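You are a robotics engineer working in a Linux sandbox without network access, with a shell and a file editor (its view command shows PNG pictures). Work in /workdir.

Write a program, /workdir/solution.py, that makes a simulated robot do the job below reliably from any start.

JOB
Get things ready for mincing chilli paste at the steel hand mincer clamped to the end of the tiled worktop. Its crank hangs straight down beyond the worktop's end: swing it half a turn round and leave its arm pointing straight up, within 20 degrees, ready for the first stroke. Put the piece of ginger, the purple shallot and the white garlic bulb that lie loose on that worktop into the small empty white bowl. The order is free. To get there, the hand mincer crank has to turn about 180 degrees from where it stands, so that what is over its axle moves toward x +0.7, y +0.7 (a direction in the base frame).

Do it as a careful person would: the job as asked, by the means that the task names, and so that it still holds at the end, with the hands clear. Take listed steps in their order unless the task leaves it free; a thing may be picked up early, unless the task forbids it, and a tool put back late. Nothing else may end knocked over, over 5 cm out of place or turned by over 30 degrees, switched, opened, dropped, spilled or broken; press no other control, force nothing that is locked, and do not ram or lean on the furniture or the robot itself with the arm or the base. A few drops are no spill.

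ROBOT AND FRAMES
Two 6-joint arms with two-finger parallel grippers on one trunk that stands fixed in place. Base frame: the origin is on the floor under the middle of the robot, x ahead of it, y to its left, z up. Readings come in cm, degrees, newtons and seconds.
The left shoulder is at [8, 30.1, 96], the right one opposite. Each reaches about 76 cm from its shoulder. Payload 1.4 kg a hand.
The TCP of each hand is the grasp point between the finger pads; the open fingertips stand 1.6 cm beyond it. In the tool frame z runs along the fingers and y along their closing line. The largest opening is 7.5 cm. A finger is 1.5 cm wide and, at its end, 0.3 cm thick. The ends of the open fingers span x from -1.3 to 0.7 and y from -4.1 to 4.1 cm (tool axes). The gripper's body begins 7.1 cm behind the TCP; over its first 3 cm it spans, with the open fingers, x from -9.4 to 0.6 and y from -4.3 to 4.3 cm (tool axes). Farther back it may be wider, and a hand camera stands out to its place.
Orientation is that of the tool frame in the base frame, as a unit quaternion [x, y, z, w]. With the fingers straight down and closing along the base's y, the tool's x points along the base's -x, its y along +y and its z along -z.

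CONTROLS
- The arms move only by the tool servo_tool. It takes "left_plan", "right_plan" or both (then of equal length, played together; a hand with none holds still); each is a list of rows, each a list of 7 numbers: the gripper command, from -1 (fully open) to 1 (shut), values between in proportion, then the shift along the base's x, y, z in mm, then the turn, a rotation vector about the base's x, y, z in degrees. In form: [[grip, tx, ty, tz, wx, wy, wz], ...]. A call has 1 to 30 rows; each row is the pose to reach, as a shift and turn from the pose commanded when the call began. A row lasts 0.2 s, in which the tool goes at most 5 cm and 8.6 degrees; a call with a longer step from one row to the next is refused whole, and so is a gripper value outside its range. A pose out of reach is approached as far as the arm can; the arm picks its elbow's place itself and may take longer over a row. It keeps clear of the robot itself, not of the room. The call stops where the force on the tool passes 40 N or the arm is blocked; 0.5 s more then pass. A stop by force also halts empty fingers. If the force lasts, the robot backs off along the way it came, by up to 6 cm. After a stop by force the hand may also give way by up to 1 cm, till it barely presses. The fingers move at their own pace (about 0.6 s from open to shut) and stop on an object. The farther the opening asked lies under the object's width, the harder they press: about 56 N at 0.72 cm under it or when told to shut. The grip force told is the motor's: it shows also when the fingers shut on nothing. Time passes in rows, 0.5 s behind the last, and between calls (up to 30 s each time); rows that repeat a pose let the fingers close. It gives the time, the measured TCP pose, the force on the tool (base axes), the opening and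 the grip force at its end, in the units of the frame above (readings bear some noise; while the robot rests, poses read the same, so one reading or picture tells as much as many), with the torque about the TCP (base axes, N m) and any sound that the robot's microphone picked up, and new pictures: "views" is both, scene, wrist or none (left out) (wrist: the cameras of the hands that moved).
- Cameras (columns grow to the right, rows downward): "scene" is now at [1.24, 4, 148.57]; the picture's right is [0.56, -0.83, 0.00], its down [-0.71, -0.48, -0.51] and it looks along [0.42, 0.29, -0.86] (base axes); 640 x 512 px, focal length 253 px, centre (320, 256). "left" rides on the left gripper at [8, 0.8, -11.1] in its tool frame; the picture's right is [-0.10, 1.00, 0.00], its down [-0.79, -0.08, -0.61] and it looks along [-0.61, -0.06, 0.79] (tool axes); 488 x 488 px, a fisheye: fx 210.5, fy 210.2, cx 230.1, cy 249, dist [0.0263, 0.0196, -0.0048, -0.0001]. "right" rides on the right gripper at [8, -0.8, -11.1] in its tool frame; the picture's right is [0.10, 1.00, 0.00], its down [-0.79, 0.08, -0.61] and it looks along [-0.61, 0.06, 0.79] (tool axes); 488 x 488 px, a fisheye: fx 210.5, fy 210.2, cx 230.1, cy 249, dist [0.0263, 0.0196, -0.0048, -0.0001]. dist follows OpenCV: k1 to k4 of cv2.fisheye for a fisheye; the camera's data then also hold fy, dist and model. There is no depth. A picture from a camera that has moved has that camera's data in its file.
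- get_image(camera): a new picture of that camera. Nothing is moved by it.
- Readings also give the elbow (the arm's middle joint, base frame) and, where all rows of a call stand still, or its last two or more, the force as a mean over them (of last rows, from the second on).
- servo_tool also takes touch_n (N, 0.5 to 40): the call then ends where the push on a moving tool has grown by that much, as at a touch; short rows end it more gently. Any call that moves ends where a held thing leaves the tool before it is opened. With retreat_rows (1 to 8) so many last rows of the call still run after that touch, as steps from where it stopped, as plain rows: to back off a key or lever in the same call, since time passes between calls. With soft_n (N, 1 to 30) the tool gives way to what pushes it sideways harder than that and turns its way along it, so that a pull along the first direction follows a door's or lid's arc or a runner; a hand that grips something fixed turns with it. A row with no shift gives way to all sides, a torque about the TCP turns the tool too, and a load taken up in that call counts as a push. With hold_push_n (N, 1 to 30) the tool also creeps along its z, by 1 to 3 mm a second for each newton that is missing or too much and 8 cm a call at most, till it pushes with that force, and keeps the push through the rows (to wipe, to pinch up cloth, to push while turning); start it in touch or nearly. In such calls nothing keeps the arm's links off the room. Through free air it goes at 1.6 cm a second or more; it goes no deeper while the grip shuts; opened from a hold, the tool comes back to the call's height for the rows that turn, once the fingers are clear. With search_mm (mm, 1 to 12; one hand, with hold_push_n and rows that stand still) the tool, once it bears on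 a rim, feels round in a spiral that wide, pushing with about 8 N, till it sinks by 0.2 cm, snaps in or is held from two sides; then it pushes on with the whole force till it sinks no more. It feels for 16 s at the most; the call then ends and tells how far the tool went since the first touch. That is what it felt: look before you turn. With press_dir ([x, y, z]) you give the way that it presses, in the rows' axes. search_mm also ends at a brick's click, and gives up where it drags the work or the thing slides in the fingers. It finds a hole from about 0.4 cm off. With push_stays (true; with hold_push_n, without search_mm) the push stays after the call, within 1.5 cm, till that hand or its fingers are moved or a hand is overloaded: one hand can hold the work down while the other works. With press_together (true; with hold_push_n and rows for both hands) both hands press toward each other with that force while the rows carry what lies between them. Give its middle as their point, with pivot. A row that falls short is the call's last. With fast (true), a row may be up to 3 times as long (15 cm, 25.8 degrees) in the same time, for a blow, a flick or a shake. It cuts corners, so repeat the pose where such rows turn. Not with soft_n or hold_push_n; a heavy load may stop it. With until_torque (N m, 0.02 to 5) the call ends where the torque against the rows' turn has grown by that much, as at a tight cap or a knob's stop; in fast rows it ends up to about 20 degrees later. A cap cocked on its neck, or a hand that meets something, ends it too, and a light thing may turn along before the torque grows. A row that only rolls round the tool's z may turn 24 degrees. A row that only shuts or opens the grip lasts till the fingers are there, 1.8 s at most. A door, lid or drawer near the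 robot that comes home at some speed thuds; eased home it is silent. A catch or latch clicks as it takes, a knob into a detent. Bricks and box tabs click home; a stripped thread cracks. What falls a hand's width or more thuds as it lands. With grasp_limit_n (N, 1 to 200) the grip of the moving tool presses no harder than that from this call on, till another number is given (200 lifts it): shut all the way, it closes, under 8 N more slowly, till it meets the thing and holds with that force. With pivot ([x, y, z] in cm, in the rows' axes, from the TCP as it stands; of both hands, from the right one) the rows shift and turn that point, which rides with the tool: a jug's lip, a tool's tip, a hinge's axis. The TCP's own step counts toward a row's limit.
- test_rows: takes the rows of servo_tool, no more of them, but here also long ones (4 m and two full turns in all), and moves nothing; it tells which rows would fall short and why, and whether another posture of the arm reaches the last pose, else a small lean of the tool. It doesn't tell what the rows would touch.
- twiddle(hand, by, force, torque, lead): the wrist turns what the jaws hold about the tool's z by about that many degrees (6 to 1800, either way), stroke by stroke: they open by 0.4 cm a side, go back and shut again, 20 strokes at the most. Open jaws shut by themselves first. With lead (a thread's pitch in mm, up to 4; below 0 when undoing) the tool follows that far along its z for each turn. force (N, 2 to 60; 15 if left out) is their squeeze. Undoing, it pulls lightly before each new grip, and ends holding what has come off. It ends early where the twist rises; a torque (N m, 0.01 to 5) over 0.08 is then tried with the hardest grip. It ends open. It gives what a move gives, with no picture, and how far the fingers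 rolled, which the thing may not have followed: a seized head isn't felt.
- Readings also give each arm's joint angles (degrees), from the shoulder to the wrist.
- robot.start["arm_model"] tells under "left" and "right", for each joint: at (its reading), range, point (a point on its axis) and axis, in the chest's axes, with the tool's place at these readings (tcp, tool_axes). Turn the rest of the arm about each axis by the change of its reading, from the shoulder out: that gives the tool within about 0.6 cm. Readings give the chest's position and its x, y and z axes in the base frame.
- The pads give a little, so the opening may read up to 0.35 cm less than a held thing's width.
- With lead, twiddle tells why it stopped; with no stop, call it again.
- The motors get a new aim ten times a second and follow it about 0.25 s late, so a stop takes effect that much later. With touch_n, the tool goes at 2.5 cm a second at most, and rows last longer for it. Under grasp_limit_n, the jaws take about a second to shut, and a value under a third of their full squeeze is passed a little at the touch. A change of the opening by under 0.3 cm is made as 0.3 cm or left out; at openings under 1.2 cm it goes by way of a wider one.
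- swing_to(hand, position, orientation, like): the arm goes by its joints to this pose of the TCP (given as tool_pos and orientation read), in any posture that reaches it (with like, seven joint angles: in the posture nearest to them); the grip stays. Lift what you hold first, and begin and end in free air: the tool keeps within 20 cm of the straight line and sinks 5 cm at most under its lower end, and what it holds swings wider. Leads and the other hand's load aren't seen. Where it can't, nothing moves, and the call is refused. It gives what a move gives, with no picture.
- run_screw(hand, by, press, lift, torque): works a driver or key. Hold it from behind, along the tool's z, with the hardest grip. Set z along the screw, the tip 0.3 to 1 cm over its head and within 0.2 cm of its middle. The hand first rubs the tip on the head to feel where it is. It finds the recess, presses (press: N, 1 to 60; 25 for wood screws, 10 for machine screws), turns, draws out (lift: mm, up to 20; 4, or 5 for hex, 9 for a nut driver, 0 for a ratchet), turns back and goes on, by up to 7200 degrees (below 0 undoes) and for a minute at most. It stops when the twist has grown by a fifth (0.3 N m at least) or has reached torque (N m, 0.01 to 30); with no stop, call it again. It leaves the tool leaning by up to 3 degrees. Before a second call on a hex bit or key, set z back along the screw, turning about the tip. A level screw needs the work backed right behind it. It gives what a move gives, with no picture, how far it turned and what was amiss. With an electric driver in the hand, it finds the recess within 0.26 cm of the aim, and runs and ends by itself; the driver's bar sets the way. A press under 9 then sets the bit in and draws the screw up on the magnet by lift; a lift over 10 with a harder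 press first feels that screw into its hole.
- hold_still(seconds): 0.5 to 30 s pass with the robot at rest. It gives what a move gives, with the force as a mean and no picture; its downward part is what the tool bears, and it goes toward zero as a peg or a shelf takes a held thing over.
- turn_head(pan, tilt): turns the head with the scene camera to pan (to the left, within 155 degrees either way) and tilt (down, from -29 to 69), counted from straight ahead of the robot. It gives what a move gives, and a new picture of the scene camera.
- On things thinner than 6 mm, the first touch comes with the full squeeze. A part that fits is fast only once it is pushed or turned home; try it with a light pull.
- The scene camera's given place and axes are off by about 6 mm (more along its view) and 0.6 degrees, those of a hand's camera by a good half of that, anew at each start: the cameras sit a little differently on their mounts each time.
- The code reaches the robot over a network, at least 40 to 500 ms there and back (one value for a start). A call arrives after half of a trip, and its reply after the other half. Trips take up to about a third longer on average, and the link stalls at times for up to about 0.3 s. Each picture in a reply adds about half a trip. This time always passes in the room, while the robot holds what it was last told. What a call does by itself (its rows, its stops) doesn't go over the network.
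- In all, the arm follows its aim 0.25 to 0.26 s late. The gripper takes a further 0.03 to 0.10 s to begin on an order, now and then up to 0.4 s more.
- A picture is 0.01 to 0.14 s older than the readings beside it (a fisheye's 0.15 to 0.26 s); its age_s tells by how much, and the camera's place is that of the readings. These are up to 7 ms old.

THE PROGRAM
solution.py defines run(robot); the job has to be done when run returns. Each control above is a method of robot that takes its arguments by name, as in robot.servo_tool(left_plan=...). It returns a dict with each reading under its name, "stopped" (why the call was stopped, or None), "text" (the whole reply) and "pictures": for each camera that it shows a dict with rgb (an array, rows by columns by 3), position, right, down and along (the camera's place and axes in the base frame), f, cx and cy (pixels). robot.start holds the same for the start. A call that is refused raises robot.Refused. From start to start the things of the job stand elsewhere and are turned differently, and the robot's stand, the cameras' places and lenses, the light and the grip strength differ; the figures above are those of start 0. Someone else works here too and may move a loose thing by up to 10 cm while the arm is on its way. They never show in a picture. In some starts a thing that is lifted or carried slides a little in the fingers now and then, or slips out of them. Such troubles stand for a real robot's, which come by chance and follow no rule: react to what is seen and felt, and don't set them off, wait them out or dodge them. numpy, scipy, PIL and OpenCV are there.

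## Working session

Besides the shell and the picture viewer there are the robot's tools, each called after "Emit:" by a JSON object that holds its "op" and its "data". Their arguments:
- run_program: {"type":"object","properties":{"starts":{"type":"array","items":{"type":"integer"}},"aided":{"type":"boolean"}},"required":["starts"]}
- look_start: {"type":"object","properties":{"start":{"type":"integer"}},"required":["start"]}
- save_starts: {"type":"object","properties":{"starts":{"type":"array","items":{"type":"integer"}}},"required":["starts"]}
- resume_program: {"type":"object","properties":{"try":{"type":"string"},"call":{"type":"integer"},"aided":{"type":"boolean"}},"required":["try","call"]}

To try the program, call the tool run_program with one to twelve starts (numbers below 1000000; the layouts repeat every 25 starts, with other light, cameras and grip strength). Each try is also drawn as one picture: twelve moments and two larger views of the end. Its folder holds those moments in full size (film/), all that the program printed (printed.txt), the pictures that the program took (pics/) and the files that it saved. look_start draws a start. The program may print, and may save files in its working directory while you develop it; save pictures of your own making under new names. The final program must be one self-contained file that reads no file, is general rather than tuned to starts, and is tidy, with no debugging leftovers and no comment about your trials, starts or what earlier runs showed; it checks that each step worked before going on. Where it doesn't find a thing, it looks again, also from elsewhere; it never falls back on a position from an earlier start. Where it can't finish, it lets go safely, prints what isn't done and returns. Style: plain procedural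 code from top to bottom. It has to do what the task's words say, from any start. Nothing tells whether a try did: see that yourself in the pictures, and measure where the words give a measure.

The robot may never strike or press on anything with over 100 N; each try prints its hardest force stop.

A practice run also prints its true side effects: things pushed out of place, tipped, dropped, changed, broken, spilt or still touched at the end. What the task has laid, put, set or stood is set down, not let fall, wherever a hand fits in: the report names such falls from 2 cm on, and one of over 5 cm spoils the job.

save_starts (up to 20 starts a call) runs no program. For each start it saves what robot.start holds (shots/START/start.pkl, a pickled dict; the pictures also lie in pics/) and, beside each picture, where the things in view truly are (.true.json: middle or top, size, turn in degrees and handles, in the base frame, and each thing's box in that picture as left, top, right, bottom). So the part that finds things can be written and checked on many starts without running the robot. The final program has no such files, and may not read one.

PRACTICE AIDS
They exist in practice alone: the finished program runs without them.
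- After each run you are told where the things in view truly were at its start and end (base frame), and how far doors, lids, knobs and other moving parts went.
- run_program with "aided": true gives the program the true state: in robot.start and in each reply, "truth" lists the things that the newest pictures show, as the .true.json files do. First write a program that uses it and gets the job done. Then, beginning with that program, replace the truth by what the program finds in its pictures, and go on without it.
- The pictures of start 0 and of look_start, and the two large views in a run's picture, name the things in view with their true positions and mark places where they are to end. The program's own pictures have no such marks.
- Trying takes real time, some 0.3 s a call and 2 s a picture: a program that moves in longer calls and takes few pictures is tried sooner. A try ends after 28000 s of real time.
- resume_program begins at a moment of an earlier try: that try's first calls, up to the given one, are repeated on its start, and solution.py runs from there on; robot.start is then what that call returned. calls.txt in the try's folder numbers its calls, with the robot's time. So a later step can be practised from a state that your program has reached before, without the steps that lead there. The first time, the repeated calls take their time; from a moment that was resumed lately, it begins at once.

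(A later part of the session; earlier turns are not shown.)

```bash
cd /workdir; cat src/p1_arm.py src/p5_crank.py src/p6_main.py 2>/dev/null || ls src
```

```text
"""Put the ginger, the garlic and the shallot into the white bowl and swing the mincer's crank up.

The things are found by their colours. The errors of the cameras and of the soft joints are fitted on the way,
from the room's straight edges and from the things as landmarks. The crank comes last, since it only balances.
Lengths are in cm, angles in degrees, places in the base frame.
"""
from types import SimpleNamespace

import cv2
import numpy as np
from scipy.optimize import least_squares
from scipy.spatial.transform import Rotation, Slerp

UP = np.array([0.0, 0.0, 1.0])
FINGERS_DOWN = Rotation.from_quat([0, 1, 0, 0])

# The arms. Joints are counted as heading, shoulder, elbow, wrist pitch, wrist yaw and roll.
ARM_BASE = {"left": np.array([6.0, 30.0, 96.0]), "right": np.array([6.0, -30.0, 96.0])}
OTHER = {"left": "right", "right": "left"}
SHOULDER_OUT, UPPER_ARM, FOREARM, WRIST_LINK, ELBOW_STRAIGHT = 2.0, 26.4, 25.22, 7.4, 13.75
WRIST_IN_TOOL = np.array([-4.39, 0.0, -16.62])
JOINT_LOW = np.array([-85.0, -80.0, 42.0, -84.0, -80.0, -114.0])
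JOINT_HIGH = np.array([85.0, 110.0, 165.0, 84.0, 80.0, 114.0])
JOINT_STIFFNESS = np.array([80.0, 80.0, 80.0, 11.0, 10.0, 9.0])  # N m per radian
FULL_GAP = 7.5


# ---------------------------------------------------------------- kinematics

def hand_turn(heading, lean=0.0, roll=0.0, side=0.0):
    """Tool orientation: fingers down, rolled, leaning toward the heading and tipped sideways."""
    heading, lean, roll, side = np.broadcast_arrays(heading, lean, roll, side)
    tipped = Rotation.from_euler("ZXY", np.stack([heading, side, -lean], -1), degrees=True)
    return tipped * FINGERS_DOWN * Rotation.from_rotvec(roll[..., None] * UP, degrees=True)


def tool_pose(hand, joints):
    """TCP and orientation for one set of joint angles, or for many."""
    heading, shoulder, elbow, wrist, yaw, roll = np.radians(joints).T
    forearm, pitch = shoulder + elbow - np.radians(ELBOW_STRAIGHT), shoulder + elbow + wrist
    out = SHOULDER_OUT + UPPER_ARM * np.sin(shoulder) + FOREARM * np.sin(forearm) + WRIST_LINK * np.sin(pitch)
    rise = UPPER_ARM * np.cos(shoulder) + FOREARM * np.cos(forearm) + WRIST_LINK * np.cos(pitch)
    turn = Rotation.from_rotvec(heading[..., None] * UP) * Rotation.from_euler("YXZ", np.stack([pitch, yaw, roll], -1))
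    centre = ARM_BASE[hand] + np.stack([out * np.cos(heading), out * np.sin(heading), rise], -1)
    return centre - turn.apply(WRIST_IN_TOOL), turn


def joints_for(hand, place, turn):
    """Joint angles for one pose, or for many. A pose out of reach gives a straight elbow."""
    x, y, rise = (place + turn.apply(WRIST_IN_TOOL) - ARM_BASE[hand]).T
    heading = np.arctan2(y, x)
    pitch, yaw, roll = (Rotation.from_rotvec(-heading[..., None] * UP) * turn).as_euler("YXZ").T
    pitch = pitch % (2 * np.pi)
    out = np.hypot(x, y) - SHOULDER_OUT - WRIST_LINK * np.sin(pitch)
    rise = rise - WRIST_LINK * np.cos(pitch)
    bend = np.arccos(np.clip((out ** 2 + rise ** 2 - UPPER_ARM ** 2 - FOREARM ** 2) / (2 * UPPER_ARM * FOREARM), -1, 1))
    shoulder = np.arctan2(out, rise) - np.arctan2(FOREARM * np.sin(bend), UPPER_ARM + FOREARM * np.cos(bend))
    elbow = bend + np.radians(ELBOW_STRAIGHT)
    return np.degrees(np.stack([heading, shoulder, elbow, pitch - shoulder - elbow, yaw, roll], -1))


def read_joints(job, hand):
    """The joint angles that go with the latest reading of the tool's pose."""
    turn = Rotation.from_quat(job.reading[hand + "_orientation"])
    return joints_for(hand, np.array(job.reading[hand + "_tool_pos"]), turn)


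def true_pose(job, hand):
    """Where the tool is, with the joints' calibrated offsets added to the reading."""
    return tool_pose(hand, read_joints(job, hand) + job.arms[hand].offsets)


def motor_joints(job, hand, place, turn):
    """What the motors must read for the tool to be truly at this pose."""
    return joints_for(hand, place, turn) - job.arms[hand].offsets


def joint_margin(joints):
    """Degrees left to the nearest limit of the working range."""
    return np.minimum(joints - JOINT_LOW, JOINT_HIGH - joints).min(-1)


# ---------------------------------------------------------------- motion

def play(job, hand, waypoints, pace=2.5, rest=0, **options):
    """Send the arm through motor joint angles, at pace cm a row. Tells whether it ran to the end."""
    arm = job.arms[hand]
    corners = np.vstack([arm.aim, waypoints])
    places, turns = tool_pose(hand, corners)
    rows_needed = np.maximum(np.linalg.norm(np.diff(places, axis=0), axis=1) / pace,
                             np.abs(np.diff(corners, axis=0)).max(1) / (2.4 * pace))
    rows_needed = np.maximum(rows_needed, np.degrees((turns[1:] * turns[:-1].inv()).magnitude()) / (2.4 * pace))
    along = np.r_[0, np.cumsum(rows_needed + 1e-6)]
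    stations = np.linspace(0, along[-1], int(along[-1]) + 2)[1:]
    stations = np.r_[stations, [along[-1]] * rest]
    path = np.stack([np.interp(stations, along, column) for column in corners.T], -1)
    grip = 1 - 2 * arm.gap / FULL_GAP
    for part in np.array_split(path, (len(path) + 24) // 25):
        origin, origin_turn = tool_pose(hand, arm.aim)
        places, turns = tool_pose(hand, part)
        turned = (turns * origin_turn.inv()).as_rotvec(degrees=True)
        rows = np.c_[np.full(len(part), grip), 10 * (places - origin), turned]
        try:
            job.reading = job.robot.servo_tool(**{hand + "_plan": rows.tolist()}, views="none", **options)
        except job.robot.Refused:
            print("STOP refused")  #DBG
            return False
        if job.reading["stopped"] or "out of reach" in job.reading["text"]:
            arm.aim = read_joints(job, hand)
            return False
        arm.aim = part[-1]
    return True


def move_straight(job, hand, place, turn, pace=1.5):
    """Move the tool along a straight line to a true pose."""
    arm = job.arms[hand]
    start, start_turn = tool_pose(hand, arm.aim + arm.offsets)
    share = np.linspace(0, 1, 9)[1:]
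    turns = Slerp([0, 1], Rotation.concatenate([start_turn, turn]))(share)
    return play(job, hand, motor_joints(job, hand, start + share[:, None] * (place - start), turns), pace)


def settle(job, hand, place, turn, within=0.2, most=1.5):
    """Make up what the soft joints fall short of a true pose, aiming at most so far past it. Tells if it is near."""
    arm = job.arms[hand]
    for _ in range(4):
        miss = place - true_pose(job, hand)[0]
        if np.linalg.norm(miss) < within:
            break
        lead = np.clip(tool_pose(hand, arm.aim + arm.offsets)[0] + 0.8 * miss - place, -most, most)
        if not play(job, hand, [motor_joints(job, hand, place + lead, turn)], pace=0.4):
            return False
    return np.linalg.norm(true_pose(job, hand)[0] - place) < 0.9


def set_gap(job, hand, gap, **options):
    """Open or shut the fingers while the arm stands, and tell the gap that they come to."""
    arm = job.arms[hand]
    arm.gap = float(np.clip(gap, 0, FULL_GAP))
    play(job, hand, [arm.aim], rest=3, **options)
    return job.reading[hand + "_finger_gap"]


# ---------------------------------------------------------------- the crank

CRANK_RADIUS = 11.0
CRANK_SEARCH = np.array([58.0, 52.0, WORKTOP + KINDS["grip"].level]), 20  # middle and radius of what is searched
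CRANK_TURN = hand_turn(45, 70, -90)  # fingers nearly level toward the wall, one over and one under the grip
CRANK_SQUEEZE = 6  # N, so light that the grip can turn between the fingers
GRIP_IN_TOOL = np.array([-0.8, 0.0, -2.6])
MOST_LEAD = 8.0  # cm by which the command may run ahead of the soft arm


def crank_arm(angle):
    """From the axle to the wooden grip. The angle is 0 when it hangs and grows as it swings up on the near side."""
    angle = np.radians(angle)
    return -CRANK_RADIUS * (np.multiply.outer(np.sin(angle), TO_WALL) + np.multiply.outer(np.cos(angle), UP))


def spot_grip(job, view, place, reach):
    """Look for the crank's wooden grip, which lies level along the axle, beyond all that is on the worktop."""
    edge = max((thing.place @ OFF_END for thing in job.things.values()), default=-np.inf)
    sight = spot(view, "grip", place, reach, lambda points: points @ OFF_END > edge + 4)
    if sight is None or abs(unit(np.cross(view.turn.apply(sight.ray), sight.axis)) @ OFF_END) > 0.3:
        return None
    return sight


def crank_views(job):
    """Views of the crank with the hands clear of it, one after another: the head's, then the left hand's."""
    park(job, "right")
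    travel(job, "left", [29, -2, 98], hand_turn(-45, 15))
    yield head_view(job, 35, 50)
    for place in ([42, 36, 106], [48, 30, 104]):
        travel(job, "left", place, hand_turn(40, 45))
        yield take_view(job, "left")


def find_axle(job):
    """Find the hanging grip, and give the place on the axle over it, or None."""
    for view in crank_views(job):
        calibrate(job)
        sight = spot_grip(job, view, *CRANK_SEARCH)
        if sight is not None:
            return sight.place - crank_arm(0)
    return None


def see_crank_angle(job, axle):
    """The crank's angle as it is seen with the hands clear, or None."""
    for view in crank_views(job):
        calibrate(job)
        for rest in (180, 0):
            sight = spot_grip(job, view, axle + crank_arm(rest), 8)
            if sight is not None:
                angles = rest + np.arange(-40, 31)
                misses = np.cross(axle + crank_arm(angles) - view.place, view.turn.apply(sight.ray))
                return angles[np.linalg.norm(misses, axis=1).argmin()]
    return None


def before_grip(place, distance):
    """The TCP's place when the hand is this far short of holding a grip there."""
    return place - CRANK_TURN.apply(GRIP_IN_TOOL + distance * UP)


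def take_grip(job, place):
    """Close in on the grip, crossing the rays to it from view to view, and take hold. Tells whether it is held."""
    if not travel(job, "left", before_grip(place, 18) + 6 * UP, CRANK_TURN):
        return False
    weights, weighted, count = np.eye(3) / 2.0 ** 2, place / 2.0 ** 2, 0
    for distance, rise in ((18, 6), (13, -2), (7, 0)):
        if distance < 10 and not count:
            return False
        aim = before_grip(place, distance) + rise * UP
        if not move_straight(job, "left", aim, CRANK_TURN):
            return False
        view = take_view(job, "left")
        calibrate(job)
        sight = spot_grip(job, view, place, 5)
        if sight is not None:
            ray = view.turn.apply(sight.ray)
            across = (np.eye(3) - np.outer(ray, ray)) / (0.012 * np.linalg.norm(place - view.place)) ** 2
            weights, weighted, count = weights + across, weighted + across @ view.place, count + 1
            place = np.linalg.solve(weights, weighted)
        print("  grip", distance, sight is not None, view.info, (place - TR["hand mincer crank"]["handles"][0]) @ ROOM_AXES.T)  #DBG
    aim = before_grip(place, 0)
    if count < 2 or not move_straight(job, "left", aim, CRANK_TURN) or not settle(job, "left", aim, CRANK_TURN, 0.3):
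        return False
    return 1.7 < set_gap(job, "left", 0, grasp_limit_n=CRANK_SQUEEZE) < 3.2


def held_grip(job):
    """Where the grip is while the left hand holds it."""
    place, turn = true_pose(job, "left")
    return place + turn.apply(GRIP_IN_TOOL)


def yielding(joints, force):
    """By how much the left arm's soft joints give when the tool pushes with this force, and the tool with them."""
    place = tool_pose("left", joints)[0]
    levers = (tool_pose("left", joints + 0.1 * np.eye(6))[0] - place) / np.radians(0.1)
    give = levers @ force / 100 / JOINT_STIFFNESS
    return np.degrees(give), give @ levers


def swing_crank(job, angle, goal):
    """Swing the held grip round the axle, pushing along the arc as hard as it takes. Gives the angle reached.

    The grip rolls along the fingers as it turns, so the middle of the hand's circle is tracked on the way.
    """
    arm = job.arms["left"]
    axle, doubt = held_grip(job) - crank_arm(angle), 0.1 ** 2 * np.eye(3)
    fingers = CRANK_TURN.apply(UP)
    way, push = np.sign(goal - angle), 2.0
    for _ in range(40):
        left = way * (goal - angle)
        if left < 1.5:
            break
        steps = angle + way * np.minimum([4, 8], left)
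        joints = joints_for("left", before_grip(axle + crank_arm(steps), 0), CRANK_TURN)
        along = way * unit(crank_arm(steps[-1] + 90))
        give, shift = yielding(joints[-1], along)
        push = min(push, MOST_LEAD / np.linalg.norm(shift))
        play(job, "left", joints + push * give - arm.offsets, pace=1.0)
        if job.reading["left_finger_gap"] < 1.2:
            break
        spoke = held_grip(job) - axle
        spoke -= (spoke @ OFF_END) * OFF_END
        outward = unit(spoke)
        doubt += 0.12 ** 2 * np.outer(fingers, fingers) + 0.02 ** 2 * np.eye(3)
        gain = doubt @ outward / (outward @ doubt @ outward + 0.05 ** 2)
        doubt -= np.outer(gain, outward @ doubt)
        step = gain * (np.linalg.norm(spoke) - CRANK_RADIUS)
        axle, spoke = axle + step, spoke - step
        angle = (np.degrees(np.arctan2(-spoke @ TO_WALL, -spoke @ UP)) + 90) % 360 - 90
        if TRACE: job.robot.get_image(camera="left")  #DBG
        SW.append("%.0f(%.0f):%.1f/%.1f" % (angle, TR["hand mincer crank"]["now"], push, (axle - TR["hand mincer crank"]["handles"][0]) @ TO_WALL + crank_arm(TR["hand mincer crank"]["now"]) @ TO_WALL))  #DBG
        short = np.radians(way * (steps[-1] - angle)) * CRANK_RADIUS
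        push = np.clip(push + np.clip(0.6 * short / (shift @ along), -2.5, 2), -3, 14)
    play(job, "left", [read_joints(job, "left")], pace=1.0)
    return angle


def leave_grip(job):
    """Open the hand and draw it straight back from the grip."""
    set_gap(job, "left", FULL_GAP)
    place, turn = true_pose(job, "left")
    move_straight(job, "left", place - 11 * turn.apply(UP), turn)


# ---------------------------------------------------------------- the job

def begin(robot):
    """All that the program keeps while it works."""
    job = SimpleNamespace(robot=robot, reading=robot.start, arms={}, views=[], marks=[], things={}, in_bowl={},
                          misses=dict.fromkeys(LOOSE, 0), clutter=None,
                          errors={camera: np.zeros(12) for camera in ERROR_SPREAD})
    for hand in ARM_BASE:
        place, turn = told_camera(robot.start["pictures"][hand])
        to_tool = Rotation.from_quat(robot.start[hand + "_orientation"]).inv()
        job.arms[hand] = SimpleNamespace(
            aim=read_joints(job, hand), offsets=np.zeros(6), gap=FULL_GAP, load=None, calibrated=False,
            mount=to_tool.apply(place - robot.start[hand + "_tool_pos"]), mount_turn=to_tool * turn,
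            brightest=0, tips=[], failed={name: [] for name in LOOSE})
    return job


def take_stock(job, view, found):
    """Search a view for what isn't found yet: the dishes first, then the things on the worktop and in the bowl."""
    for name in [name for name in ("bowl", "plate", *LOOSE) if name not in found]:
        if name in LOOSE and "bowl" not in found:
            return
        outside = spot_anywhere(job, view, name)
        dbg = view.score, view.info  #DBG
        inside = spot_in_bowl(job, view, name) if name in LOOSE else None
        print("    stock", name, "out", *dbg, outside is not None, "in", view.score, view.info, inside is not None)  #DBG
        if inside is not None and (outside is None or inside.score > outside.score + 0.1):
            note_in_bowl(job, name, inside.place, inside.axis, seen=True)
            found.add(name)
        elif outside is not None:
            note_sight(job, view, name, outside)
            job.in_bowl.pop(name, None)
            found.add(name)


def worktop_views(job):
    """Views of the worktop, one after another: the head's with the arms out of its way, then those of each hand."""
    for hand in job.arms:
        park(job, hand)
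    for pan, tilt in HEAD_AIMS:
        yield head_view(job, pan, tilt)
    for hand in job.arms:
        ready_arm(job, hand)
        for view in survey_views(job, hand, job.things["bowl"].place if "bowl" in job.things else WITHIN_REACH[0]):
            follow_things(job, view)
            yield view


def survey(job):
    """Find the bowl and the loose things anew, from one view after another till all of them are found."""
    found, overview = {name for name, content in job.in_bowl.items() if content.seen}, None
    for view in worktop_views(job):
        overview = overview or view
        calibrate(job)
        take_stock(job, view, found)
        job.things = {name: thing for name, thing in job.things.items() if name in found}
        if found >= {"bowl", *LOOSE}:
            break
    map_clutter(job, overview)


def fill_bowl(job):
    """Fetch the loose things, those that have given trouble last, till a fresh look shows none on the worktop."""
    survey(job)
    for hand in reversed(job.arms):
        ready_arm(job, hand)
    for _ in range(12):
        left_out = [name for name in LOOSE if name in job.things]
        print("survey", job.reading["clock"], list(job.things), {k: v.seen for k, v in job.in_bowl.items()})  #DBG
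        if not left_out or "bowl" not in job.things:
            return
        for name in sorted(left_out, key=lambda name: sum(len(arm.failed[name]) for arm in job.arms.values())):
            if job.misses[name] >= 2:
                shove(job, name)
                break
            if not fetch(job, name):
                print("FETCH FAILED", name)  #DBG
                break
        survey(job)


def raise_crank(job):
    """Swing the crank up, and again if it doesn't stay there. Tells whether it is seen to stand up."""
    axle = find_axle(job)
    if axle is None:
        return False
    angle, goal = 0, 181
    goal = fake_goal(job, goal)  #DBG
    for _ in range(5):
        ready_arm(job, "left")
        reached = angle
        if take_grip(job, axle + crank_arm(angle)):
            reached = swing_crank(job, angle, goal)
        leave_grip(job)
        angle = see_crank_angle(job, axle)
        print("crank", round(reached, 1), "seen", angle, "true", TR["hand mincer crank"]["now"], *SW[-3:])  #DBG
        if angle is None:
            return False
        if abs(angle - 180) <= 15:
            return True
        if reached > goal - 5 and abs(angle) < 90:
            # A crank that has fallen swings through and comes to rest on the side that it fell from.
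            goal += 6 * np.sign(angle)
    return False


def run(robot):
    """Fill the bowl, raise the crank, take the hands clear and tell what isn't done."""
    job = begin(robot)
    fill_bowl(job)
    crank_up = raise_crank(job)
    park(job, "left")
    for name in LOOSE:
        if name not in job.in_bowl or not job.in_bowl[name].seen:
            print(f"Not done: the {name} is not seen in the bowl.")
    if not crank_up:
        print("Not done: the crank is not seen to point up.")
```

```bash
cd /workdir; ls runs/032_start320 runs/032_start320/pics | head -150; cat b.sh; cat dev/hooks.py; ls dev
```

```text
runs/032_start320:
calls.txt
film
film.png
pics
printed.txt
solution.py

runs/032_start320/pics:
000_left.json
000_left.png
000_right.json
000_right.png
000_scene.json
000_scene.png
004_scene.json
004_scene.png
009_right.json
009_right.png
013_right.json
013_right.png
017_right.json
017_right.png
024_left.json
024_left.png
028_left.json
028_left.png
031_left.json
031_left.png
036_left.json
036_left.png
040_left.json
040_left.png
044_left.json
044_left.png
049_left.json
049_left.png
057_scene.json
057_scene.png
061_right.json
061_right.png
066_right.json
066_right.png
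071_right.json
071_right.png
078_right.json
078_right.png
090_right.json
090_right.png
094_right.json
094_right.png
098_right.json
098_right.png
103_right.json
103_right.png
110_right.json
110_right.png
121_right.json
121_right.png
126_left.json
126_left.png
130_left.json
130_left.png
135_left.json
135_left.png
141_left.json
141_left.png
155_left.json
155_left.png
158_scene.json
158_scene.png
160_scene.json
160_scene.png
165_left.json
165_left.png
169_left.json
169_left.png
172_left.json
172_left.png
183_scene.json
183_scene.png
188_left.json
188_left.png
191_left.json
191_left.png
195_left.json
195_left.png
206_scene.json
206_scene.png
211_left.json
211_left.png
214_left.json
214_left.png
218_left.json
218_left.png
229_scene.json
229_scene.png
234_left.json
234_left.png
237_left.json
237_left.png
240_left.json
240_left.png
251_scene.json
251_scene.png
256_left.json
256_left.png
259_left.json
259_left.png
262_left.json
262_left.png
273_scene.json
273_scene.png
#!/bin/bash
cd /workdir; ./build.sh src/p1_arm.py src/p2_sight.py src/p3_look.py src/p4_fetch.py src/p5_crank.py src/p6_main.py dev/hooks.py dev/harness.py

TN={'bowl':'sauce bowl','plate':'plastic dish'}
SW=[];TRACE=0;PROBE=1
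def probe(job,hand,tag,name=None):
    if not PROBE: return True
    job.robot.get_image(camera=hand);load=job.arms[hand].load;name=name or load.name
    if name not in TR or 'sauce bowl' not in TR: return True
    p,R=true_pose(job,hand);T=np.array(TR[name]['centre']);B=np.array(TR['sauce bowl']['centre'])
    shift=np.r_[(job.things['bowl'].place-B)[:2],0]
    if tag=='lifted': print('  lifted',name,'gap',job.reading[hand+'_finger_gap'],'in tool',R.inv().apply(T+shift-p),'believed',load.middle,'shift',shift)
    else: print('  ',tag,name,'from bowl',np.r_[(T-B)[:2],T[2]-WORKTOP],'B',B,TR['sauce bowl']['yaw'],'tcp',p-job.things['bowl'].place,'z',R.apply(UP),'y',R.apply([0,1,0]))
    return True

FAKE_ON=''
DONE=set()
def rng(job):
    if not hasattr(job,'rng'): job.rng=np.random.default_rng(int(abs(sum(job.robot.start['left_tool_pos'])*100)))
    return job.rng
def ghost(job,name):
    r=rng(job);t=job.things[name]
    for _ in range(200):
        a=r.uniform(0,6.28);p=t.place+r.uniform(3,10)*np.array([np.cos(a),np.sin(a),0])
        ok=all(np.linalg.norm((p-o.place)[:2])>KINDS[n].radius+KINDS[name].radius+2 for n,o in job.things.items() if n!=name)
        if ok and 36<p[0]<(64 if name=='bowl' else 58) and -10<p[1]<22: break
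    print('STOP-FAKE move',name,(p-t.place).round(1))
    job.marks.append(SimpleNamespace(first=p,place=p));t.mark=len(job.marks)-1;t.place=p
    if t.axis is not None: t.axis=Rotation.from_rotvec(r.uniform(-1,1)*UP).apply(t.axis)
def fake_move(job,name):
    if 'm' in FAKE_ON and ('m',name) not in DONE:
        DONE.add(('m',name));ghost(job,name)
def fake_slip(job,hand):
    name=job.arms[hand].load.name;r=rng(job)
    if ('s',name) in DONE: return
    DONE.add(('s',name))
    if 'n' in FAKE_ON and name=='ginger':
        B=job.things['bowl'].place;load=job.arms[hand].load
        for _ in range(300):
            a=r.uniform(1.2,5.1);d=r.uniform(7.3,8.6);T=B+d*np.array([np.cos(a),np.sin(a),0])
            tw=T-ARM_BASE[hand];R=hand_turn(np.degrees(np.arctan2(tw[1],tw[0])),r.uniform(10,40),r.uniform(-90,90))
            q=T-R.apply(load.middle);q=raised(tool_points(job.arms[hand]),q[None],Rotation.concatenate([R]))[0]-1.2*UP
            if joint_margin(motor_joints(job,hand,q,R))>6 and clearance(job,(T*[1,1,0]+(WORKTOP+1)*UP)[None,None],'bowl')[0]>4 and (load.axis is None or abs(R.apply(load.axis)[2])<0.25): break
        travel(job,hand,q,R);move_straight(job,hand,q,R);print('STOP-FAKE near',name,round(np.degrees(a)),round(d,1))
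        set_gap(job,hand,job.reading[hand+'_finger_gap']+0.8);set_gap(job,hand,0)
    elif 's' in FAKE_ON and r.random()<0.6:
        p,R=true_pose(job,hand);f=r.uniform(0,1);q=p+f*(job.things['bowl'].place-p)*[1,1,0]
        travel(job,hand,q,R);print('STOP-FAKE slip',name,round(f,2),'from bowl',np.linalg.norm((q-job.things['bowl'].place)[:2]).round(1))
        set_gap(job,hand,job.reading[hand+'_finger_gap']+0.8);set_gap(job,hand,0)
    elif 'm' in FAKE_ON: ghost(job,'bowl')
def fake_goal(job,goal):
    return goal+rng(job).choice([-16,14]) if 'g' in FAKE_ON else goal
base.py
cal.pkl
cmp_plans.py
data.pkl
data2.pkl
ds.py
e1.py
e2.py
e3.py
e4.py
err.pkl
ev.py
ev2.py
final_a.py
final_b.py
fit.py
fit2.py
harness.py
hooks.py
kin.py
lg.py
lib.py
m.png
m2.png
man.pkl
man.py
mkset.py
mos.py
r1.py
r2.py
r3.py
r4.py
r5.py
reg.py
replay.py
shove_test.py
slide.py
slide2.py
src_before_shove
sub.py
summ.py
t1.py
t10.py
t11.py
t12.py
t2.py
t3.py
t4.py
t5.py
t6.py
t7.py
t8.py
t9.py
tab.py
v1.py
v2.py
v3.py
x1.py
x2.py
```

```bash
cd /workdir; cat src/p2_sight.py
```

```text
# ---------------------------------------------------------------- shapes

WORKTOP = 73.9
TO_WALL = np.array([1.0, 1.0, 0.0]) / np.sqrt(2)
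OFF_END = np.cross(UP, TO_WALL)
ROOM_AXES = np.array([TO_WALL, OFF_END, UP])

# Tint is log(red / green) and log(green / blue) against the worktop's. Level is the height over the
# worktop of the middle that is tracked: the rim's for a dish. Length is that of the axis of a long thing.
KINDS = {
    "bowl": SimpleNamespace(tint=(0.027, 0.058), radius=5.9, level=5.55, height=5.6, length=0.0, dish=True),
    "plate": SimpleNamespace(tint=(-0.80, 0.42), radius=10.0, level=2.2, height=2.4, length=0.0, dish=True),
    "ginger": SimpleNamespace(tint=(0.25, 0.41), radius=1.6, level=1.3, height=2.7, length=5.2, dish=False),
    "garlic": SimpleNamespace(tint=(0.065, 0.055), radius=2.1, level=1.7, height=3.7, length=0.0, dish=False),
    "shallot": SimpleNamespace(tint=(0.40, 0.15), radius=1.4, level=1.4, height=3.1, length=0.0, dish=False),
    "grip": SimpleNamespace(tint=(0.27, 0.33), radius=1.2, level=3.5, height=4.7, length=6.3, dish=False),
}
LOOSE = ("ginger", "garlic", "shallot")


def unit(vectors):
    """The vectors, scaled to length 1."""
    return vectors / np.linalg.norm(vectors, axis=-1, keepdims=True)


def box_points(xs, ys, zs):
    """All triples of these values."""
    return np.stack(np.meshgrid(xs, ys, zs), -1).reshape(-1, 3)


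def finger_points(gap, side):
    """Points on one finger, in the tool frame."""
    points = []
    for z in np.linspace(1.6, -6.2, 11):
        back = np.interp(z, [-6.2, -5, -4, -2, 0, 1.6], [-9.6, -9.5, -7.2, -4.2, -2.0, -0.6])
        thick = np.interp(z, [-5.8, 1.6], [2.4, 0.3])
        points.append(box_points(np.linspace(back, 0.65, 4), side * (gap / 2 + np.array([0, thick])), z))
    return np.vstack(points)


def hand_parts(gap):
    """Points on the two fingers, the body with its motor and the camera, in the tool frame."""
    body = np.vstack([box_points(np.linspace(-9.4, 0.6, 5), np.linspace(-4.6, 4.6, 7), [-6.8, -10]),
                      box_points([-7.6, -1.2], [-3.2, 0, 3.2], [-13, -17, -22])])
    camera = box_points([3, 5.5, 7.4, 10.3], [-2.2, 0, 2.2], [-10.6, -13.6])
    return finger_points(gap, -1), finger_points(gap, 1), body, camera


def thing_points(name, middle, axis):
    """Points on a loose thing: a ball, drawn out along its axis if it is long."""
    kind = KINDS[name]
    ball = unit(np.delete(box_points(*[[-1.0, 0.0, 1.0]] * 3), 13, 0))
    if not kind.length:
        return middle + kind.radius * ball
    stations = [(-0.62, 0.5), (-0.3, 0.75), (0.0, 0.95), (0.3, 0.75), (0.62, 0.5)]
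    return np.vstack([middle + at * kind.length * axis + size * kind.radius * ball for at, size in stations])


# ---------------------------------------------------------------- pictures

def to_pixels(lens, points):
    """Pixels of points that are given in the camera's frame."""
    x, y, z = np.moveaxis(points, -1, 0)
    if lens.get("model") == "fisheye":
        radial = np.hypot(x, y) + 1e-9
        angle = np.arctan2(radial, z)
        scale = angle * np.polyval([*lens["dist"][::-1], 1], angle ** 2) / radial
    else:
        scale = 1 / np.maximum(z, 1e-3)
    return np.stack([lens["cx"] + lens["f"] * scale * x, lens["cy"] + lens.get("fy", lens["f"]) * scale * y], -1)


def to_rays(lens, pixels):
    """Unit rays of pixels, in the camera's frame."""
    x, y = (pixels[..., 0] - lens["cx"]) / lens["f"], (pixels[..., 1] - lens["cy"]) / lens.get("fy", lens["f"])
    if lens.get("model") != "fisheye":
        return unit(np.stack([x, y, np.ones_like(x)], -1))
    angle = radial = np.hypot(x, y) + 1e-9
    for _ in range(10):
        angle = radial / np.polyval([*lens["dist"][::-1], 1], angle ** 2)
    return np.stack([x * np.sin(angle) / radial, y * np.sin(angle) / radial, np.cos(angle)], -1)


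def told_camera(picture):
    """A camera's place and orientation as the robot tells them."""
    axes = np.array([picture["right"], picture["down"], picture["along"]], float).T
    return np.array(picture["position"], float), Rotation.from_matrix(axes)


def sample(view, image, points):
    """An image's values where these points in the room appear; nan outside of it."""
    seen = to_pixels(view.lens, (points - view.place) @ view.turn.as_matrix()).astype(np.float32)
    return cv2.remap(image, seen, None, cv2.INTER_LINEAR, borderValue=(np.nan,) * 4)


def grid_around(middle, reach, step, axes=np.eye(3)[:2]):
    """A square grid of points in the plane of two axes; level if they are left out."""
    steps = np.arange(-round(reach / step), round(reach / step) + 1) * step
    return middle + steps[None, :, None] * axes[0] + steps[:, None, None] * axes[1]


def meet_plane(view, ray, point, normal=UP):
    """Where a ray of the camera meets the plane through a point."""
    direction = view.turn.apply(ray)
    return view.place + direction * ((point - view.place) @ normal) / (direction @ normal)


def hidden_by_hand(job, hand, lens):
    """The pixels of a hand's camera that show the hand, what it holds or the black border."""
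    arm = job.arms[hand]
    parts = list(hand_parts(job.reading[hand + "_finger_gap"])[:3])
    if arm.load is not None:
        parts.append(arm.load.points)
    errors = job.errors[hand]
    turn = (arm.mount_turn * Rotation.from_rotvec(errors[:3], degrees=True)).as_matrix()
    hidden = np.ones(lens["rgb"].shape[:2], np.uint8)
    cv2.circle(hidden, (round(lens["cx"]), round(lens["cy"])), round(1.15 * lens["f"]), 0, -1)
    for part in parts:
        pixels = to_pixels(lens, (part - arm.mount - arm.mount_turn.apply(errors[3:6])) @ turn)
        cv2.fillConvexPoly(hidden, cv2.convexHull(pixels.round().astype(np.int32)), 1)
    return cv2.dilate(hidden, cv2.getStructuringElement(cv2.MORPH_ELLIPSE, (11, 11))) > 0


def colours_of(rgb, hidden):
    """Tint and log brightness of each pixel. Thin highlights are filled in; wide ones and hidden pixels are nan."""
    red, green, blue = np.moveaxis(np.log(rgb.astype(np.float32) + 6), -1, 0)
    usable = (rgb.max(2) < 253).astype(np.float32)[..., None]
    total = cv2.GaussianBlur(np.dstack([red - green, green - blue, green, np.ones_like(green)]) * usable, (0, 0), 0.7)
    colour = total[..., :3] / np.maximum(total[..., 3:], 1e-6)
    colour[hidden | (total[..., 3] < 0.1)] = np.nan
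    return colour


def make_view(job, camera, picture):
    """Work a picture up: its colours and the camera's orientation in the room."""
    rgb = np.asarray(picture["rgb"])
    view = SimpleNamespace(camera=camera, lens=picture, sights={}, joints=None)
    hidden = np.zeros(rgb.shape[:2], bool)
    if camera in job.arms:
        arm = job.arms[camera]
        place, turn = told_camera(picture)
        turn = turn * arm.mount_turn.inv()
        view.joints = joints_for(camera, place - turn.apply(arm.mount), turn)
        hidden = hidden_by_hand(job, camera, picture)
        if job.reading[camera + "_finger_gap"] > FULL_GAP - 0.05:
            arm.brightest = np.maximum(arm.brightest, rgb[..., 1].astype(np.float32))
            arm.tips = find_fingertips(arm, picture)
    view.colour = colours_of(rgb, hidden)
    places, turns = camera_poses(job, camera, [view], job.errors[camera])
    view.place, view.turn = places[0], turns[0]
    view.room_turn, view.room_weight = align_with_room(view, hidden)
    view.turn = view.room_turn
    job.views.append(view)
    return view


def find_fingertips(arm, lens):
    """Pairs of an open fingertip in the tool frame and its ray, from what has stayed dark in all pictures."""
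    found = []
    for side in (-1, 1):
        tip = np.array([0.65, side * (FULL_GAP / 2 + 0.2), 1.6])
        corner = (to_pixels(lens, arm.mount_turn.inv().apply(tip - arm.mount)) - 18).round().astype(int)
        patch = arm.brightest[corner[1]:corner[1] + 48, corner[0]:corner[0] + 37]
        patch = cv2.resize(patch, None, fx=4, fy=4, interpolation=cv2.INTER_LINEAR)
        dark, bright = np.percentile(patch[-24:], 10), np.percentile(patch[:64], 40)
        labels = cv2.connectedComponents((patch < (dark + bright) / 2).astype(np.uint8))[1]
        rows, columns = np.nonzero(labels == labels[-1, patch[-1].argmin()])
        top, end = rows.min(), columns[rows < rows.min() + 12]
        around = patch[max(top - 24, 0):max(top - 8, 1), max(end.min() - 12, 0):end.max() + 12]
        if bright > 1.6 * dark and top > 12 and np.ptp(end) < 32 and around.min() > 0.4 * dark + 0.6 * bright:
            found.append((tip, to_rays(lens, corner + np.array([end.mean(), top]) / 4 - [0.4, 1.0])))
    return found


def align_with_room(view, hidden):
    """The camera's orientation at which straight edges run along the room's axes, and how well it is known."""
    gray = cv2.cvtColor(np.ascontiguousarray(view.lens["rgb"]), cv2.COLOR_RGB2GRAY)
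    segments = cv2.createLineSegmentDetector().detect(gray)[0]
    ends = np.zeros((0, 2, 2)) if segments is None else segments.reshape(-1, 2, 2).astype(float)
    length = np.linalg.norm(ends[:, 0] - ends[:, 1], axis=1)
    column, row = np.clip(ends.mean(1), 0, np.array(gray.shape[::-1]) - 1).astype(int).T
    keep = (length > 10) & ~hidden[row, column]
    rays, length = to_rays(view.lens, ends[keep]), length[keep]
    normals, middles = unit(np.cross(rays[:, 0], rays[:, 1])), unit(rays.sum(1))
    turn, each = view.turn, np.arange(len(length))
    for spread in (6, 5, 4, 3, 2, 1.5, 1, 0.7, 0.5, 0.5, 0.5):
        across = normals @ turn.as_matrix().T
        lever = np.sqrt(np.maximum(1 - (middles @ turn.as_matrix().T @ ROOM_AXES.T) ** 2, 0)) + 1e-3
        misses = np.degrees(across @ ROOM_AXES.T) / lever
        axis = np.abs(misses).argmin(1)
        miss, lever = misses[each, axis], lever[each, axis]
        variance = spread ** 2 + (20 / length) ** 2
        weight = np.minimum(length, 60) / 20 / variance / (1 + miss ** 2 / variance) ** 2 * (lever > 0.25)
        slopes = np.cross(across, ROOM_AXES[axis]) / lever[:, None]
        information = (slopes.T * weight) @ slopes + np.eye(3) / 25
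        pull = (slopes.T * weight) @ miss + (turn * view.turn.inv()).as_rotvec(degrees=True) / 25
        turn = Rotation.from_rotvec(-np.linalg.solve(information, pull), degrees=True) * turn
    covariance = 2 * np.linalg.inv(information) + 0.25 ** 2 * np.eye(3)
    return turn, np.linalg.cholesky(np.linalg.inv(covariance)).T


# ---------------------------------------------------------------- finding things

def ground_colour(view, middle, reach):
    """The commonest pale colour round a place: the worktop's, or the wall's behind the crank."""
    colours = sample(view, view.colour, grid_around(middle, reach, reach / 40)).reshape(-1, 3)
    colours = colours[np.abs(colours[:, :2]).max(1) < 0.25]
    if len(colours) < 100:
        return None
    colours = colours[colours[:, 2] > np.percentile(colours[:, 2], 85) - 0.45]
    seeds = colours[::len(colours) // 150 + 1]
    close = np.linalg.norm(colours[None, :, :2] - seeds[:, None, :2], axis=2) < 0.022
    return np.median(colours[close[close.sum(1).argmax()]], 0)


def likeness(colour, tint):
    """From 0 for the ground's colour and for strange ones to 1 for this tint."""
    tint = np.array(tint, np.float32)
    size = np.linalg.norm(tint)
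    along = colour[..., :2] @ tint / size ** 2
    across = (colour[..., 0] * tint[1] - colour[..., 1] * tint[0]) / size ** 2
    width = 0.3 * np.abs(along) + 0.03 / size
    return np.clip(along, 0, 1) / (1 + (across / width) ** 4) / (1 + (along / 2.2) ** 8)


def bare(colour):
    """1 where the worktop itself shows."""
    plain = (np.linalg.norm(colour[..., :2], axis=-1) < 0.045) & (colour[..., 2] > -0.8)
    return np.where(np.isnan(colour[..., 2]), np.nan, plain).astype(np.float32)


def mean_within(image, inner, outer):
    """The mean of the known values in a ring round each cell, and the share of them that is known."""
    span = np.arange(-int(outer), int(outer) + 1)
    distance = np.hypot(*np.meshgrid(span, span))
    ring = ((distance >= inner) & (distance <= outer)).astype(np.float32)
    known, total = (cv2.filter2D(layer.astype(np.float32), -1, ring / ring.sum(), borderType=cv2.BORDER_CONSTANT)
                    for layer in (~np.isnan(image), np.nan_to_num(image)))
    return total / np.maximum(known, 0.05), known


def search(view, colour, like, name, middle, reach, allowed):
    """The level place within reach of a middle that looks most like the thing, and how much so, up to 1."""
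    kind = KINDS[name]
    step = min(kind.radius / 5, 0.5)
    points = grid_around(middle, reach + 2.6 * kind.radius, step)
    seen = sample(view, like, points)
    inner = (1.15 if kind.dish else 1.6) * kind.radius / step
    inside, known = mean_within(seen, 0, (0.95 if kind.dish else 0.8) * kind.radius / step)
    score = (inside - mean_within(seen, inner, inner + 1.5 / step)[0]) * np.minimum(known / 0.6, 1)
    if allowed is None:
        score *= np.minimum(mean_within(bare(sample(view, colour, points)), inner, inner + 1.5 / step)[0] / 0.3, 1)
    else:
        score *= allowed(points)
    score[np.linalg.norm(points - middle, axis=2) > reach] = 0
    best = np.unravel_index(score.argmax(), score.shape)
    view.score = score[best]  #DBG
    return points[best], score[best]


def facing_axes(view, middle):
    """Two axes at right angles to the line of sight to a place."""
    sight = unit(middle - view.place)
    first = unit(np.cross(sight, view.turn.apply([0, 1, 0])))
    return np.array([first, np.cross(sight, first)])


def fit_outline(view, like, name, middle):
    """Fit a circle to a round thing's outline. Gives its middle and how many cm that may be off, or None."""
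    kind = KINDS[name]
    axes = np.eye(3)[:2] if kind.dish else facing_axes(view, middle)
    angles = np.linspace(0, 2 * np.pi, 48, endpoint=False)
    spokes = np.c_[np.cos(angles), np.sin(angles)]
    radius = kind.radius
    for _ in range(3):
        radii = radius + min(0.8 * radius, 2.2) * np.linspace(-1, 1, 41)
        along = sample(view, like, middle + radii[None, :, None] * (spokes @ axes)[:, None])
        windows = np.lib.stride_tricks.sliding_window_view(along, 13, axis=1)
        drop = np.nan_to_num(windows @ np.array([1, 2, 3, 4, 4, 3, 0, -3, -4, -4, -3, -2, -1]) / 17, nan=-1)
        at = drop[:, 1:-1].argmax(1) + 1
        before, best, after = (drop[np.arange(48), at + shift] for shift in (-1, 0, 1))
        good = (best > 0.25) & (np.minimum(before, after) > -1) & (best >= np.maximum(before, after))
        if kind.dish:
            sight = middle + radius * spokes @ axes - view.place
            good &= np.sum(sight[:, :2] * spokes, 1) > 0.25 * sight[:, 2]
        if good.sum() < 13:
            return None
        edges = radii[at[good] + 6, None] * spokes[good]
        noise = 0.04 + 0.7 * np.linalg.norm(middle - view.place) / view.lens["f"]
        slack = 0.03 * kind.radius if kind.dish else 0.15 * kind.radius

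        def misfit(circle):
            off_circle = np.linalg.norm(edges - circle[:2], axis=1) - circle[2]
            return np.r_[off_circle / noise, 2 * (circle[2] - kind.radius) / slack]

        fit = least_squares(misfit, [0, 0, radius], loss="cauchy")
        middle, radius = middle + fit.x[:2] @ axes, fit.x[2]
    agree = np.abs(fit.fun[:-1]) < 2.5
    view.info = (int(agree.sum()), round(radius, 2))  #DBG
    if agree.sum() < 13 or abs(radius / kind.radius - 1) > (0.15 if kind.dish else 0.3):
        return None
    slopes = np.vstack([np.c_[spokes[good][agree], np.ones(agree.sum())] / noise / 2, [0, 0, 1 / slack]])
    return middle, np.sqrt(np.linalg.eigvalsh(np.linalg.inv(slopes.T @ slopes)[:2, :2])[-1]), None


def fit_blob(view, like, name, middle):
    """The middle of a long thing's patch, how many cm that may be off and its level axis, or None."""
    kind = KINDS[name]
    points = grid_around(middle, 8, 0.1, facing_axes(view, middle))
    seen = sample(view, like, points)
    patch = cv2.morphologyEx((seen > 0.45).astype(np.uint8), cv2.MORPH_CLOSE, np.ones((5, 5), np.uint8))
    labels = cv2.connectedComponents(patch)[1]
    patch = labels == np.bincount(labels[70:91, 70:91].ravel(), minlength=2)[1:].argmax() + 1
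    area = patch.sum() * 0.01 / (2 * kind.radius * (kind.length + kind.radius))
    rim = (cv2.dilate(patch.astype(np.uint8), np.ones((5, 5), np.uint8)) > 0) & ~patch
    view.info = (round(area, 2), round(np.isnan(seen[rim]).mean(), 2))  #DBG
    if not 0.25 < area < 1.6 or np.isnan(seen[rim]).mean() > 0.12:
        return None
    rays = points[patch] - view.place
    sight = rays.mean(0)
    level = rays[:, :2] * ((middle[2] - view.place[2]) / rays[:, 2:])
    spread = np.cov(level.T) - np.outer(sight[:2], sight[:2]) / sight[2] ** 2 * (kind.height - kind.level) ** 2 / 5
    axis = np.r_[np.linalg.eigh(spread)[1][:, 1], 0]
    # The nearer end looks larger, so the middle is taken in the plane through the axis.
    normal = sight - (sight @ axis) * axis
    depth = np.clip((sight @ normal) / (rays @ normal), 0.7, 1.4)
    centre = view.place + np.average(rays * depth[:, None], 0, depth ** 3)
    return centre, 0.15 + 3 * np.isnan(seen[rim]).mean(), axis


def spot(view, name, middle, reach, allowed=None, bowl=None):
    """Look for a thing near a place, on the bare worktop unless a test of places or a bowl round it is given.

    Gives its ray, the ray's doubt in degrees, its place, its axis and its score, or None.
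    """
    kind = KINDS[name]
    view.score = view.info = None  #DBG
    if bowl is None:
        ground, tint = ground_colour(view, middle, max(reach, 10) + 1.5 * kind.radius), kind.tint
    else:
        ground, tint = ground_colour(view, bowl, 4), np.subtract(kind.tint, KINDS["bowl"].tint)
    if ground is None:
        return None
    colour = view.colour - ground
    like = likeness(colour, tint)
    if kind.dish:
        like[colour[..., 0] > 0.11] = np.nan  # what lies in a dish tells nothing about the dish
    rough, score = search(view, colour, like, name, middle, reach, allowed)
    if score < (0.55 if allowed is None else 0.4):
        return None
    fit = (fit_blob if kind.length else fit_outline)(view, like, name, rough)
    if fit is None:
        return None
    centre, doubt, axis = fit
    ray = view.turn.inv().apply(unit(centre - view.place))
    doubt = np.hypot(0.25, np.degrees(np.hypot(doubt, 0.08) / np.linalg.norm(centre - view.place)))
    return SimpleNamespace(ray=ray, doubt=doubt, place=meet_plane(view, ray, middle), axis=axis, score=score)


# ---------------------------------------------------------------- calibration

TIP_DOUBT = 0.25  # degrees by which a fingertip's ray may be off
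# How far off each camera's turn and place on its mount and the six joints of its arm may be.
ERROR_SPREAD = {
    "scene": np.array([0.6, 0.6, 0.6, 0.45, 0.45, 0.8, 1, 1, 1, 1, 1, 1]),
    "left": np.array([0.35, 0.35, 0.35, 0.3, 0.3, 0.7, 1.5, 3, 3.5, 4, 2.5, 2.5]),
    "right": np.array([0.35, 0.35, 0.35, 0.3, 0.3, 0.7, 1.5, 3, 3.5, 4, 2.5, 2.5]),
}


def camera_poses(job, camera, views, errors):
    """Where a camera truly was at these views, given its errors."""
    if camera in job.arms:
        arm = job.arms[camera]
        places, turns = tool_pose(camera, np.array([view.joints for view in views]) + errors[6:])
        places, turns = places + turns.apply(arm.mount), turns * arm.mount_turn
    else:
        places, turns = zip(*[told_camera(view.lens) for view in views])
        places, turns = np.array(places), Rotation.concatenate(turns)
    return places + turns.apply(errors[3:6]), turns * Rotation.from_rotvec(errors[:3], degrees=True)


def calibrate(job):
    """Fit the errors of cameras and joints, and the landmarks' places, to all that has been seen."""
    groups = []
    for camera in ERROR_SPREAD:
        views = [view for view in job.views if view.camera == camera]
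        sights = [(k, mark, sight.ray, sight.doubt)
                  for k, view in enumerate(views) for mark, sight in view.sights.items()]
        tips = job.arms[camera].tips if camera in job.arms else []
        if views:
            groups.append((camera, views, Rotation.concatenate([view.room_turn.inv() for view in views]),
                           np.array([view.room_weight for view in views]),
                           [np.array(column) for column in zip(*sights)], np.array(tips)))
    first = np.array([mark.first for mark in job.marks]).reshape(-1, 3)
    cut = 12 * len(groups)

    def misfit(guess):
        marks = guess[cut:].reshape(-1, 3)
        parts = [(marks - first) / [30, 30, 0.25]]
        for (camera, views, from_room, weights, sights, tips), errors in zip(groups, guess[:cut].reshape(-1, 12)):
            places, turns = camera_poses(job, camera, views, errors)
            parts += [errors / ERROR_SPREAD[camera] / 2,
                      np.einsum("nij,nj->ni", weights, (turns * from_room).as_rotvec(degrees=True)) / 2]
            if sights:
                k, mark, rays, doubts = sights
                parts.append(np.degrees(turns[k].apply(rays) - unit(marks[mark] - places[k])) / doubts[:, None] / 2)
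            if len(tips):
                arm = job.arms[camera]
                seen = Rotation.from_rotvec(errors[:3], degrees=True).apply(tips[:, 1])
                due = unit(arm.mount_turn.inv().apply(tips[:, 0] - arm.mount) - errors[3:6])
                parts.append(np.degrees(seen - due) / TIP_DOUBT / 2)
        return np.concatenate([part.ravel() for part in parts])

    guess = np.concatenate([job.errors[group[0]] for group in groups] + [mark.place for mark in job.marks])
    guess = least_squares(misfit, guess, loss="soft_l1", max_nfev=12, ftol=1e-3).x
    guess = least_squares(misfit, guess, loss="cauchy", max_nfev=8, ftol=1e-3).x
    job.cost = misfit(guess)  #DBG
    for mark, place in zip(job.marks, guess[cut:].reshape(-1, 3)):
        mark.place = place
    for (camera, views, *_), errors in zip(groups, guess[:cut].reshape(-1, 12)):
        job.errors[camera] = errors
        if camera in job.arms:
            job.arms[camera].offsets = errors[6:]
        for view, place, turn in zip(views, *camera_poses(job, camera, views, errors)):
            view.place, view.turn = place, turn


def note_sight(job, view, name, sight, still_within=1.5):
    """Enter a sight of a thing. A thing that is new or has been moved becomes a new landmark."""
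    thing = job.things.get(name)
    if thing is not None:
        miss = np.linalg.norm(np.cross(job.marks[thing.mark].place - view.place, view.turn.apply(sight.ray)))
    if thing is None or miss > still_within:
        job.marks.append(SimpleNamespace(first=sight.place, place=sight.place))
        thing = job.things[name] = SimpleNamespace(mark=len(job.marks) - 1, axis=None)
    thing.place, thing.axis = sight.place, sight.axis
    view.sights[thing.mark] = sight
```

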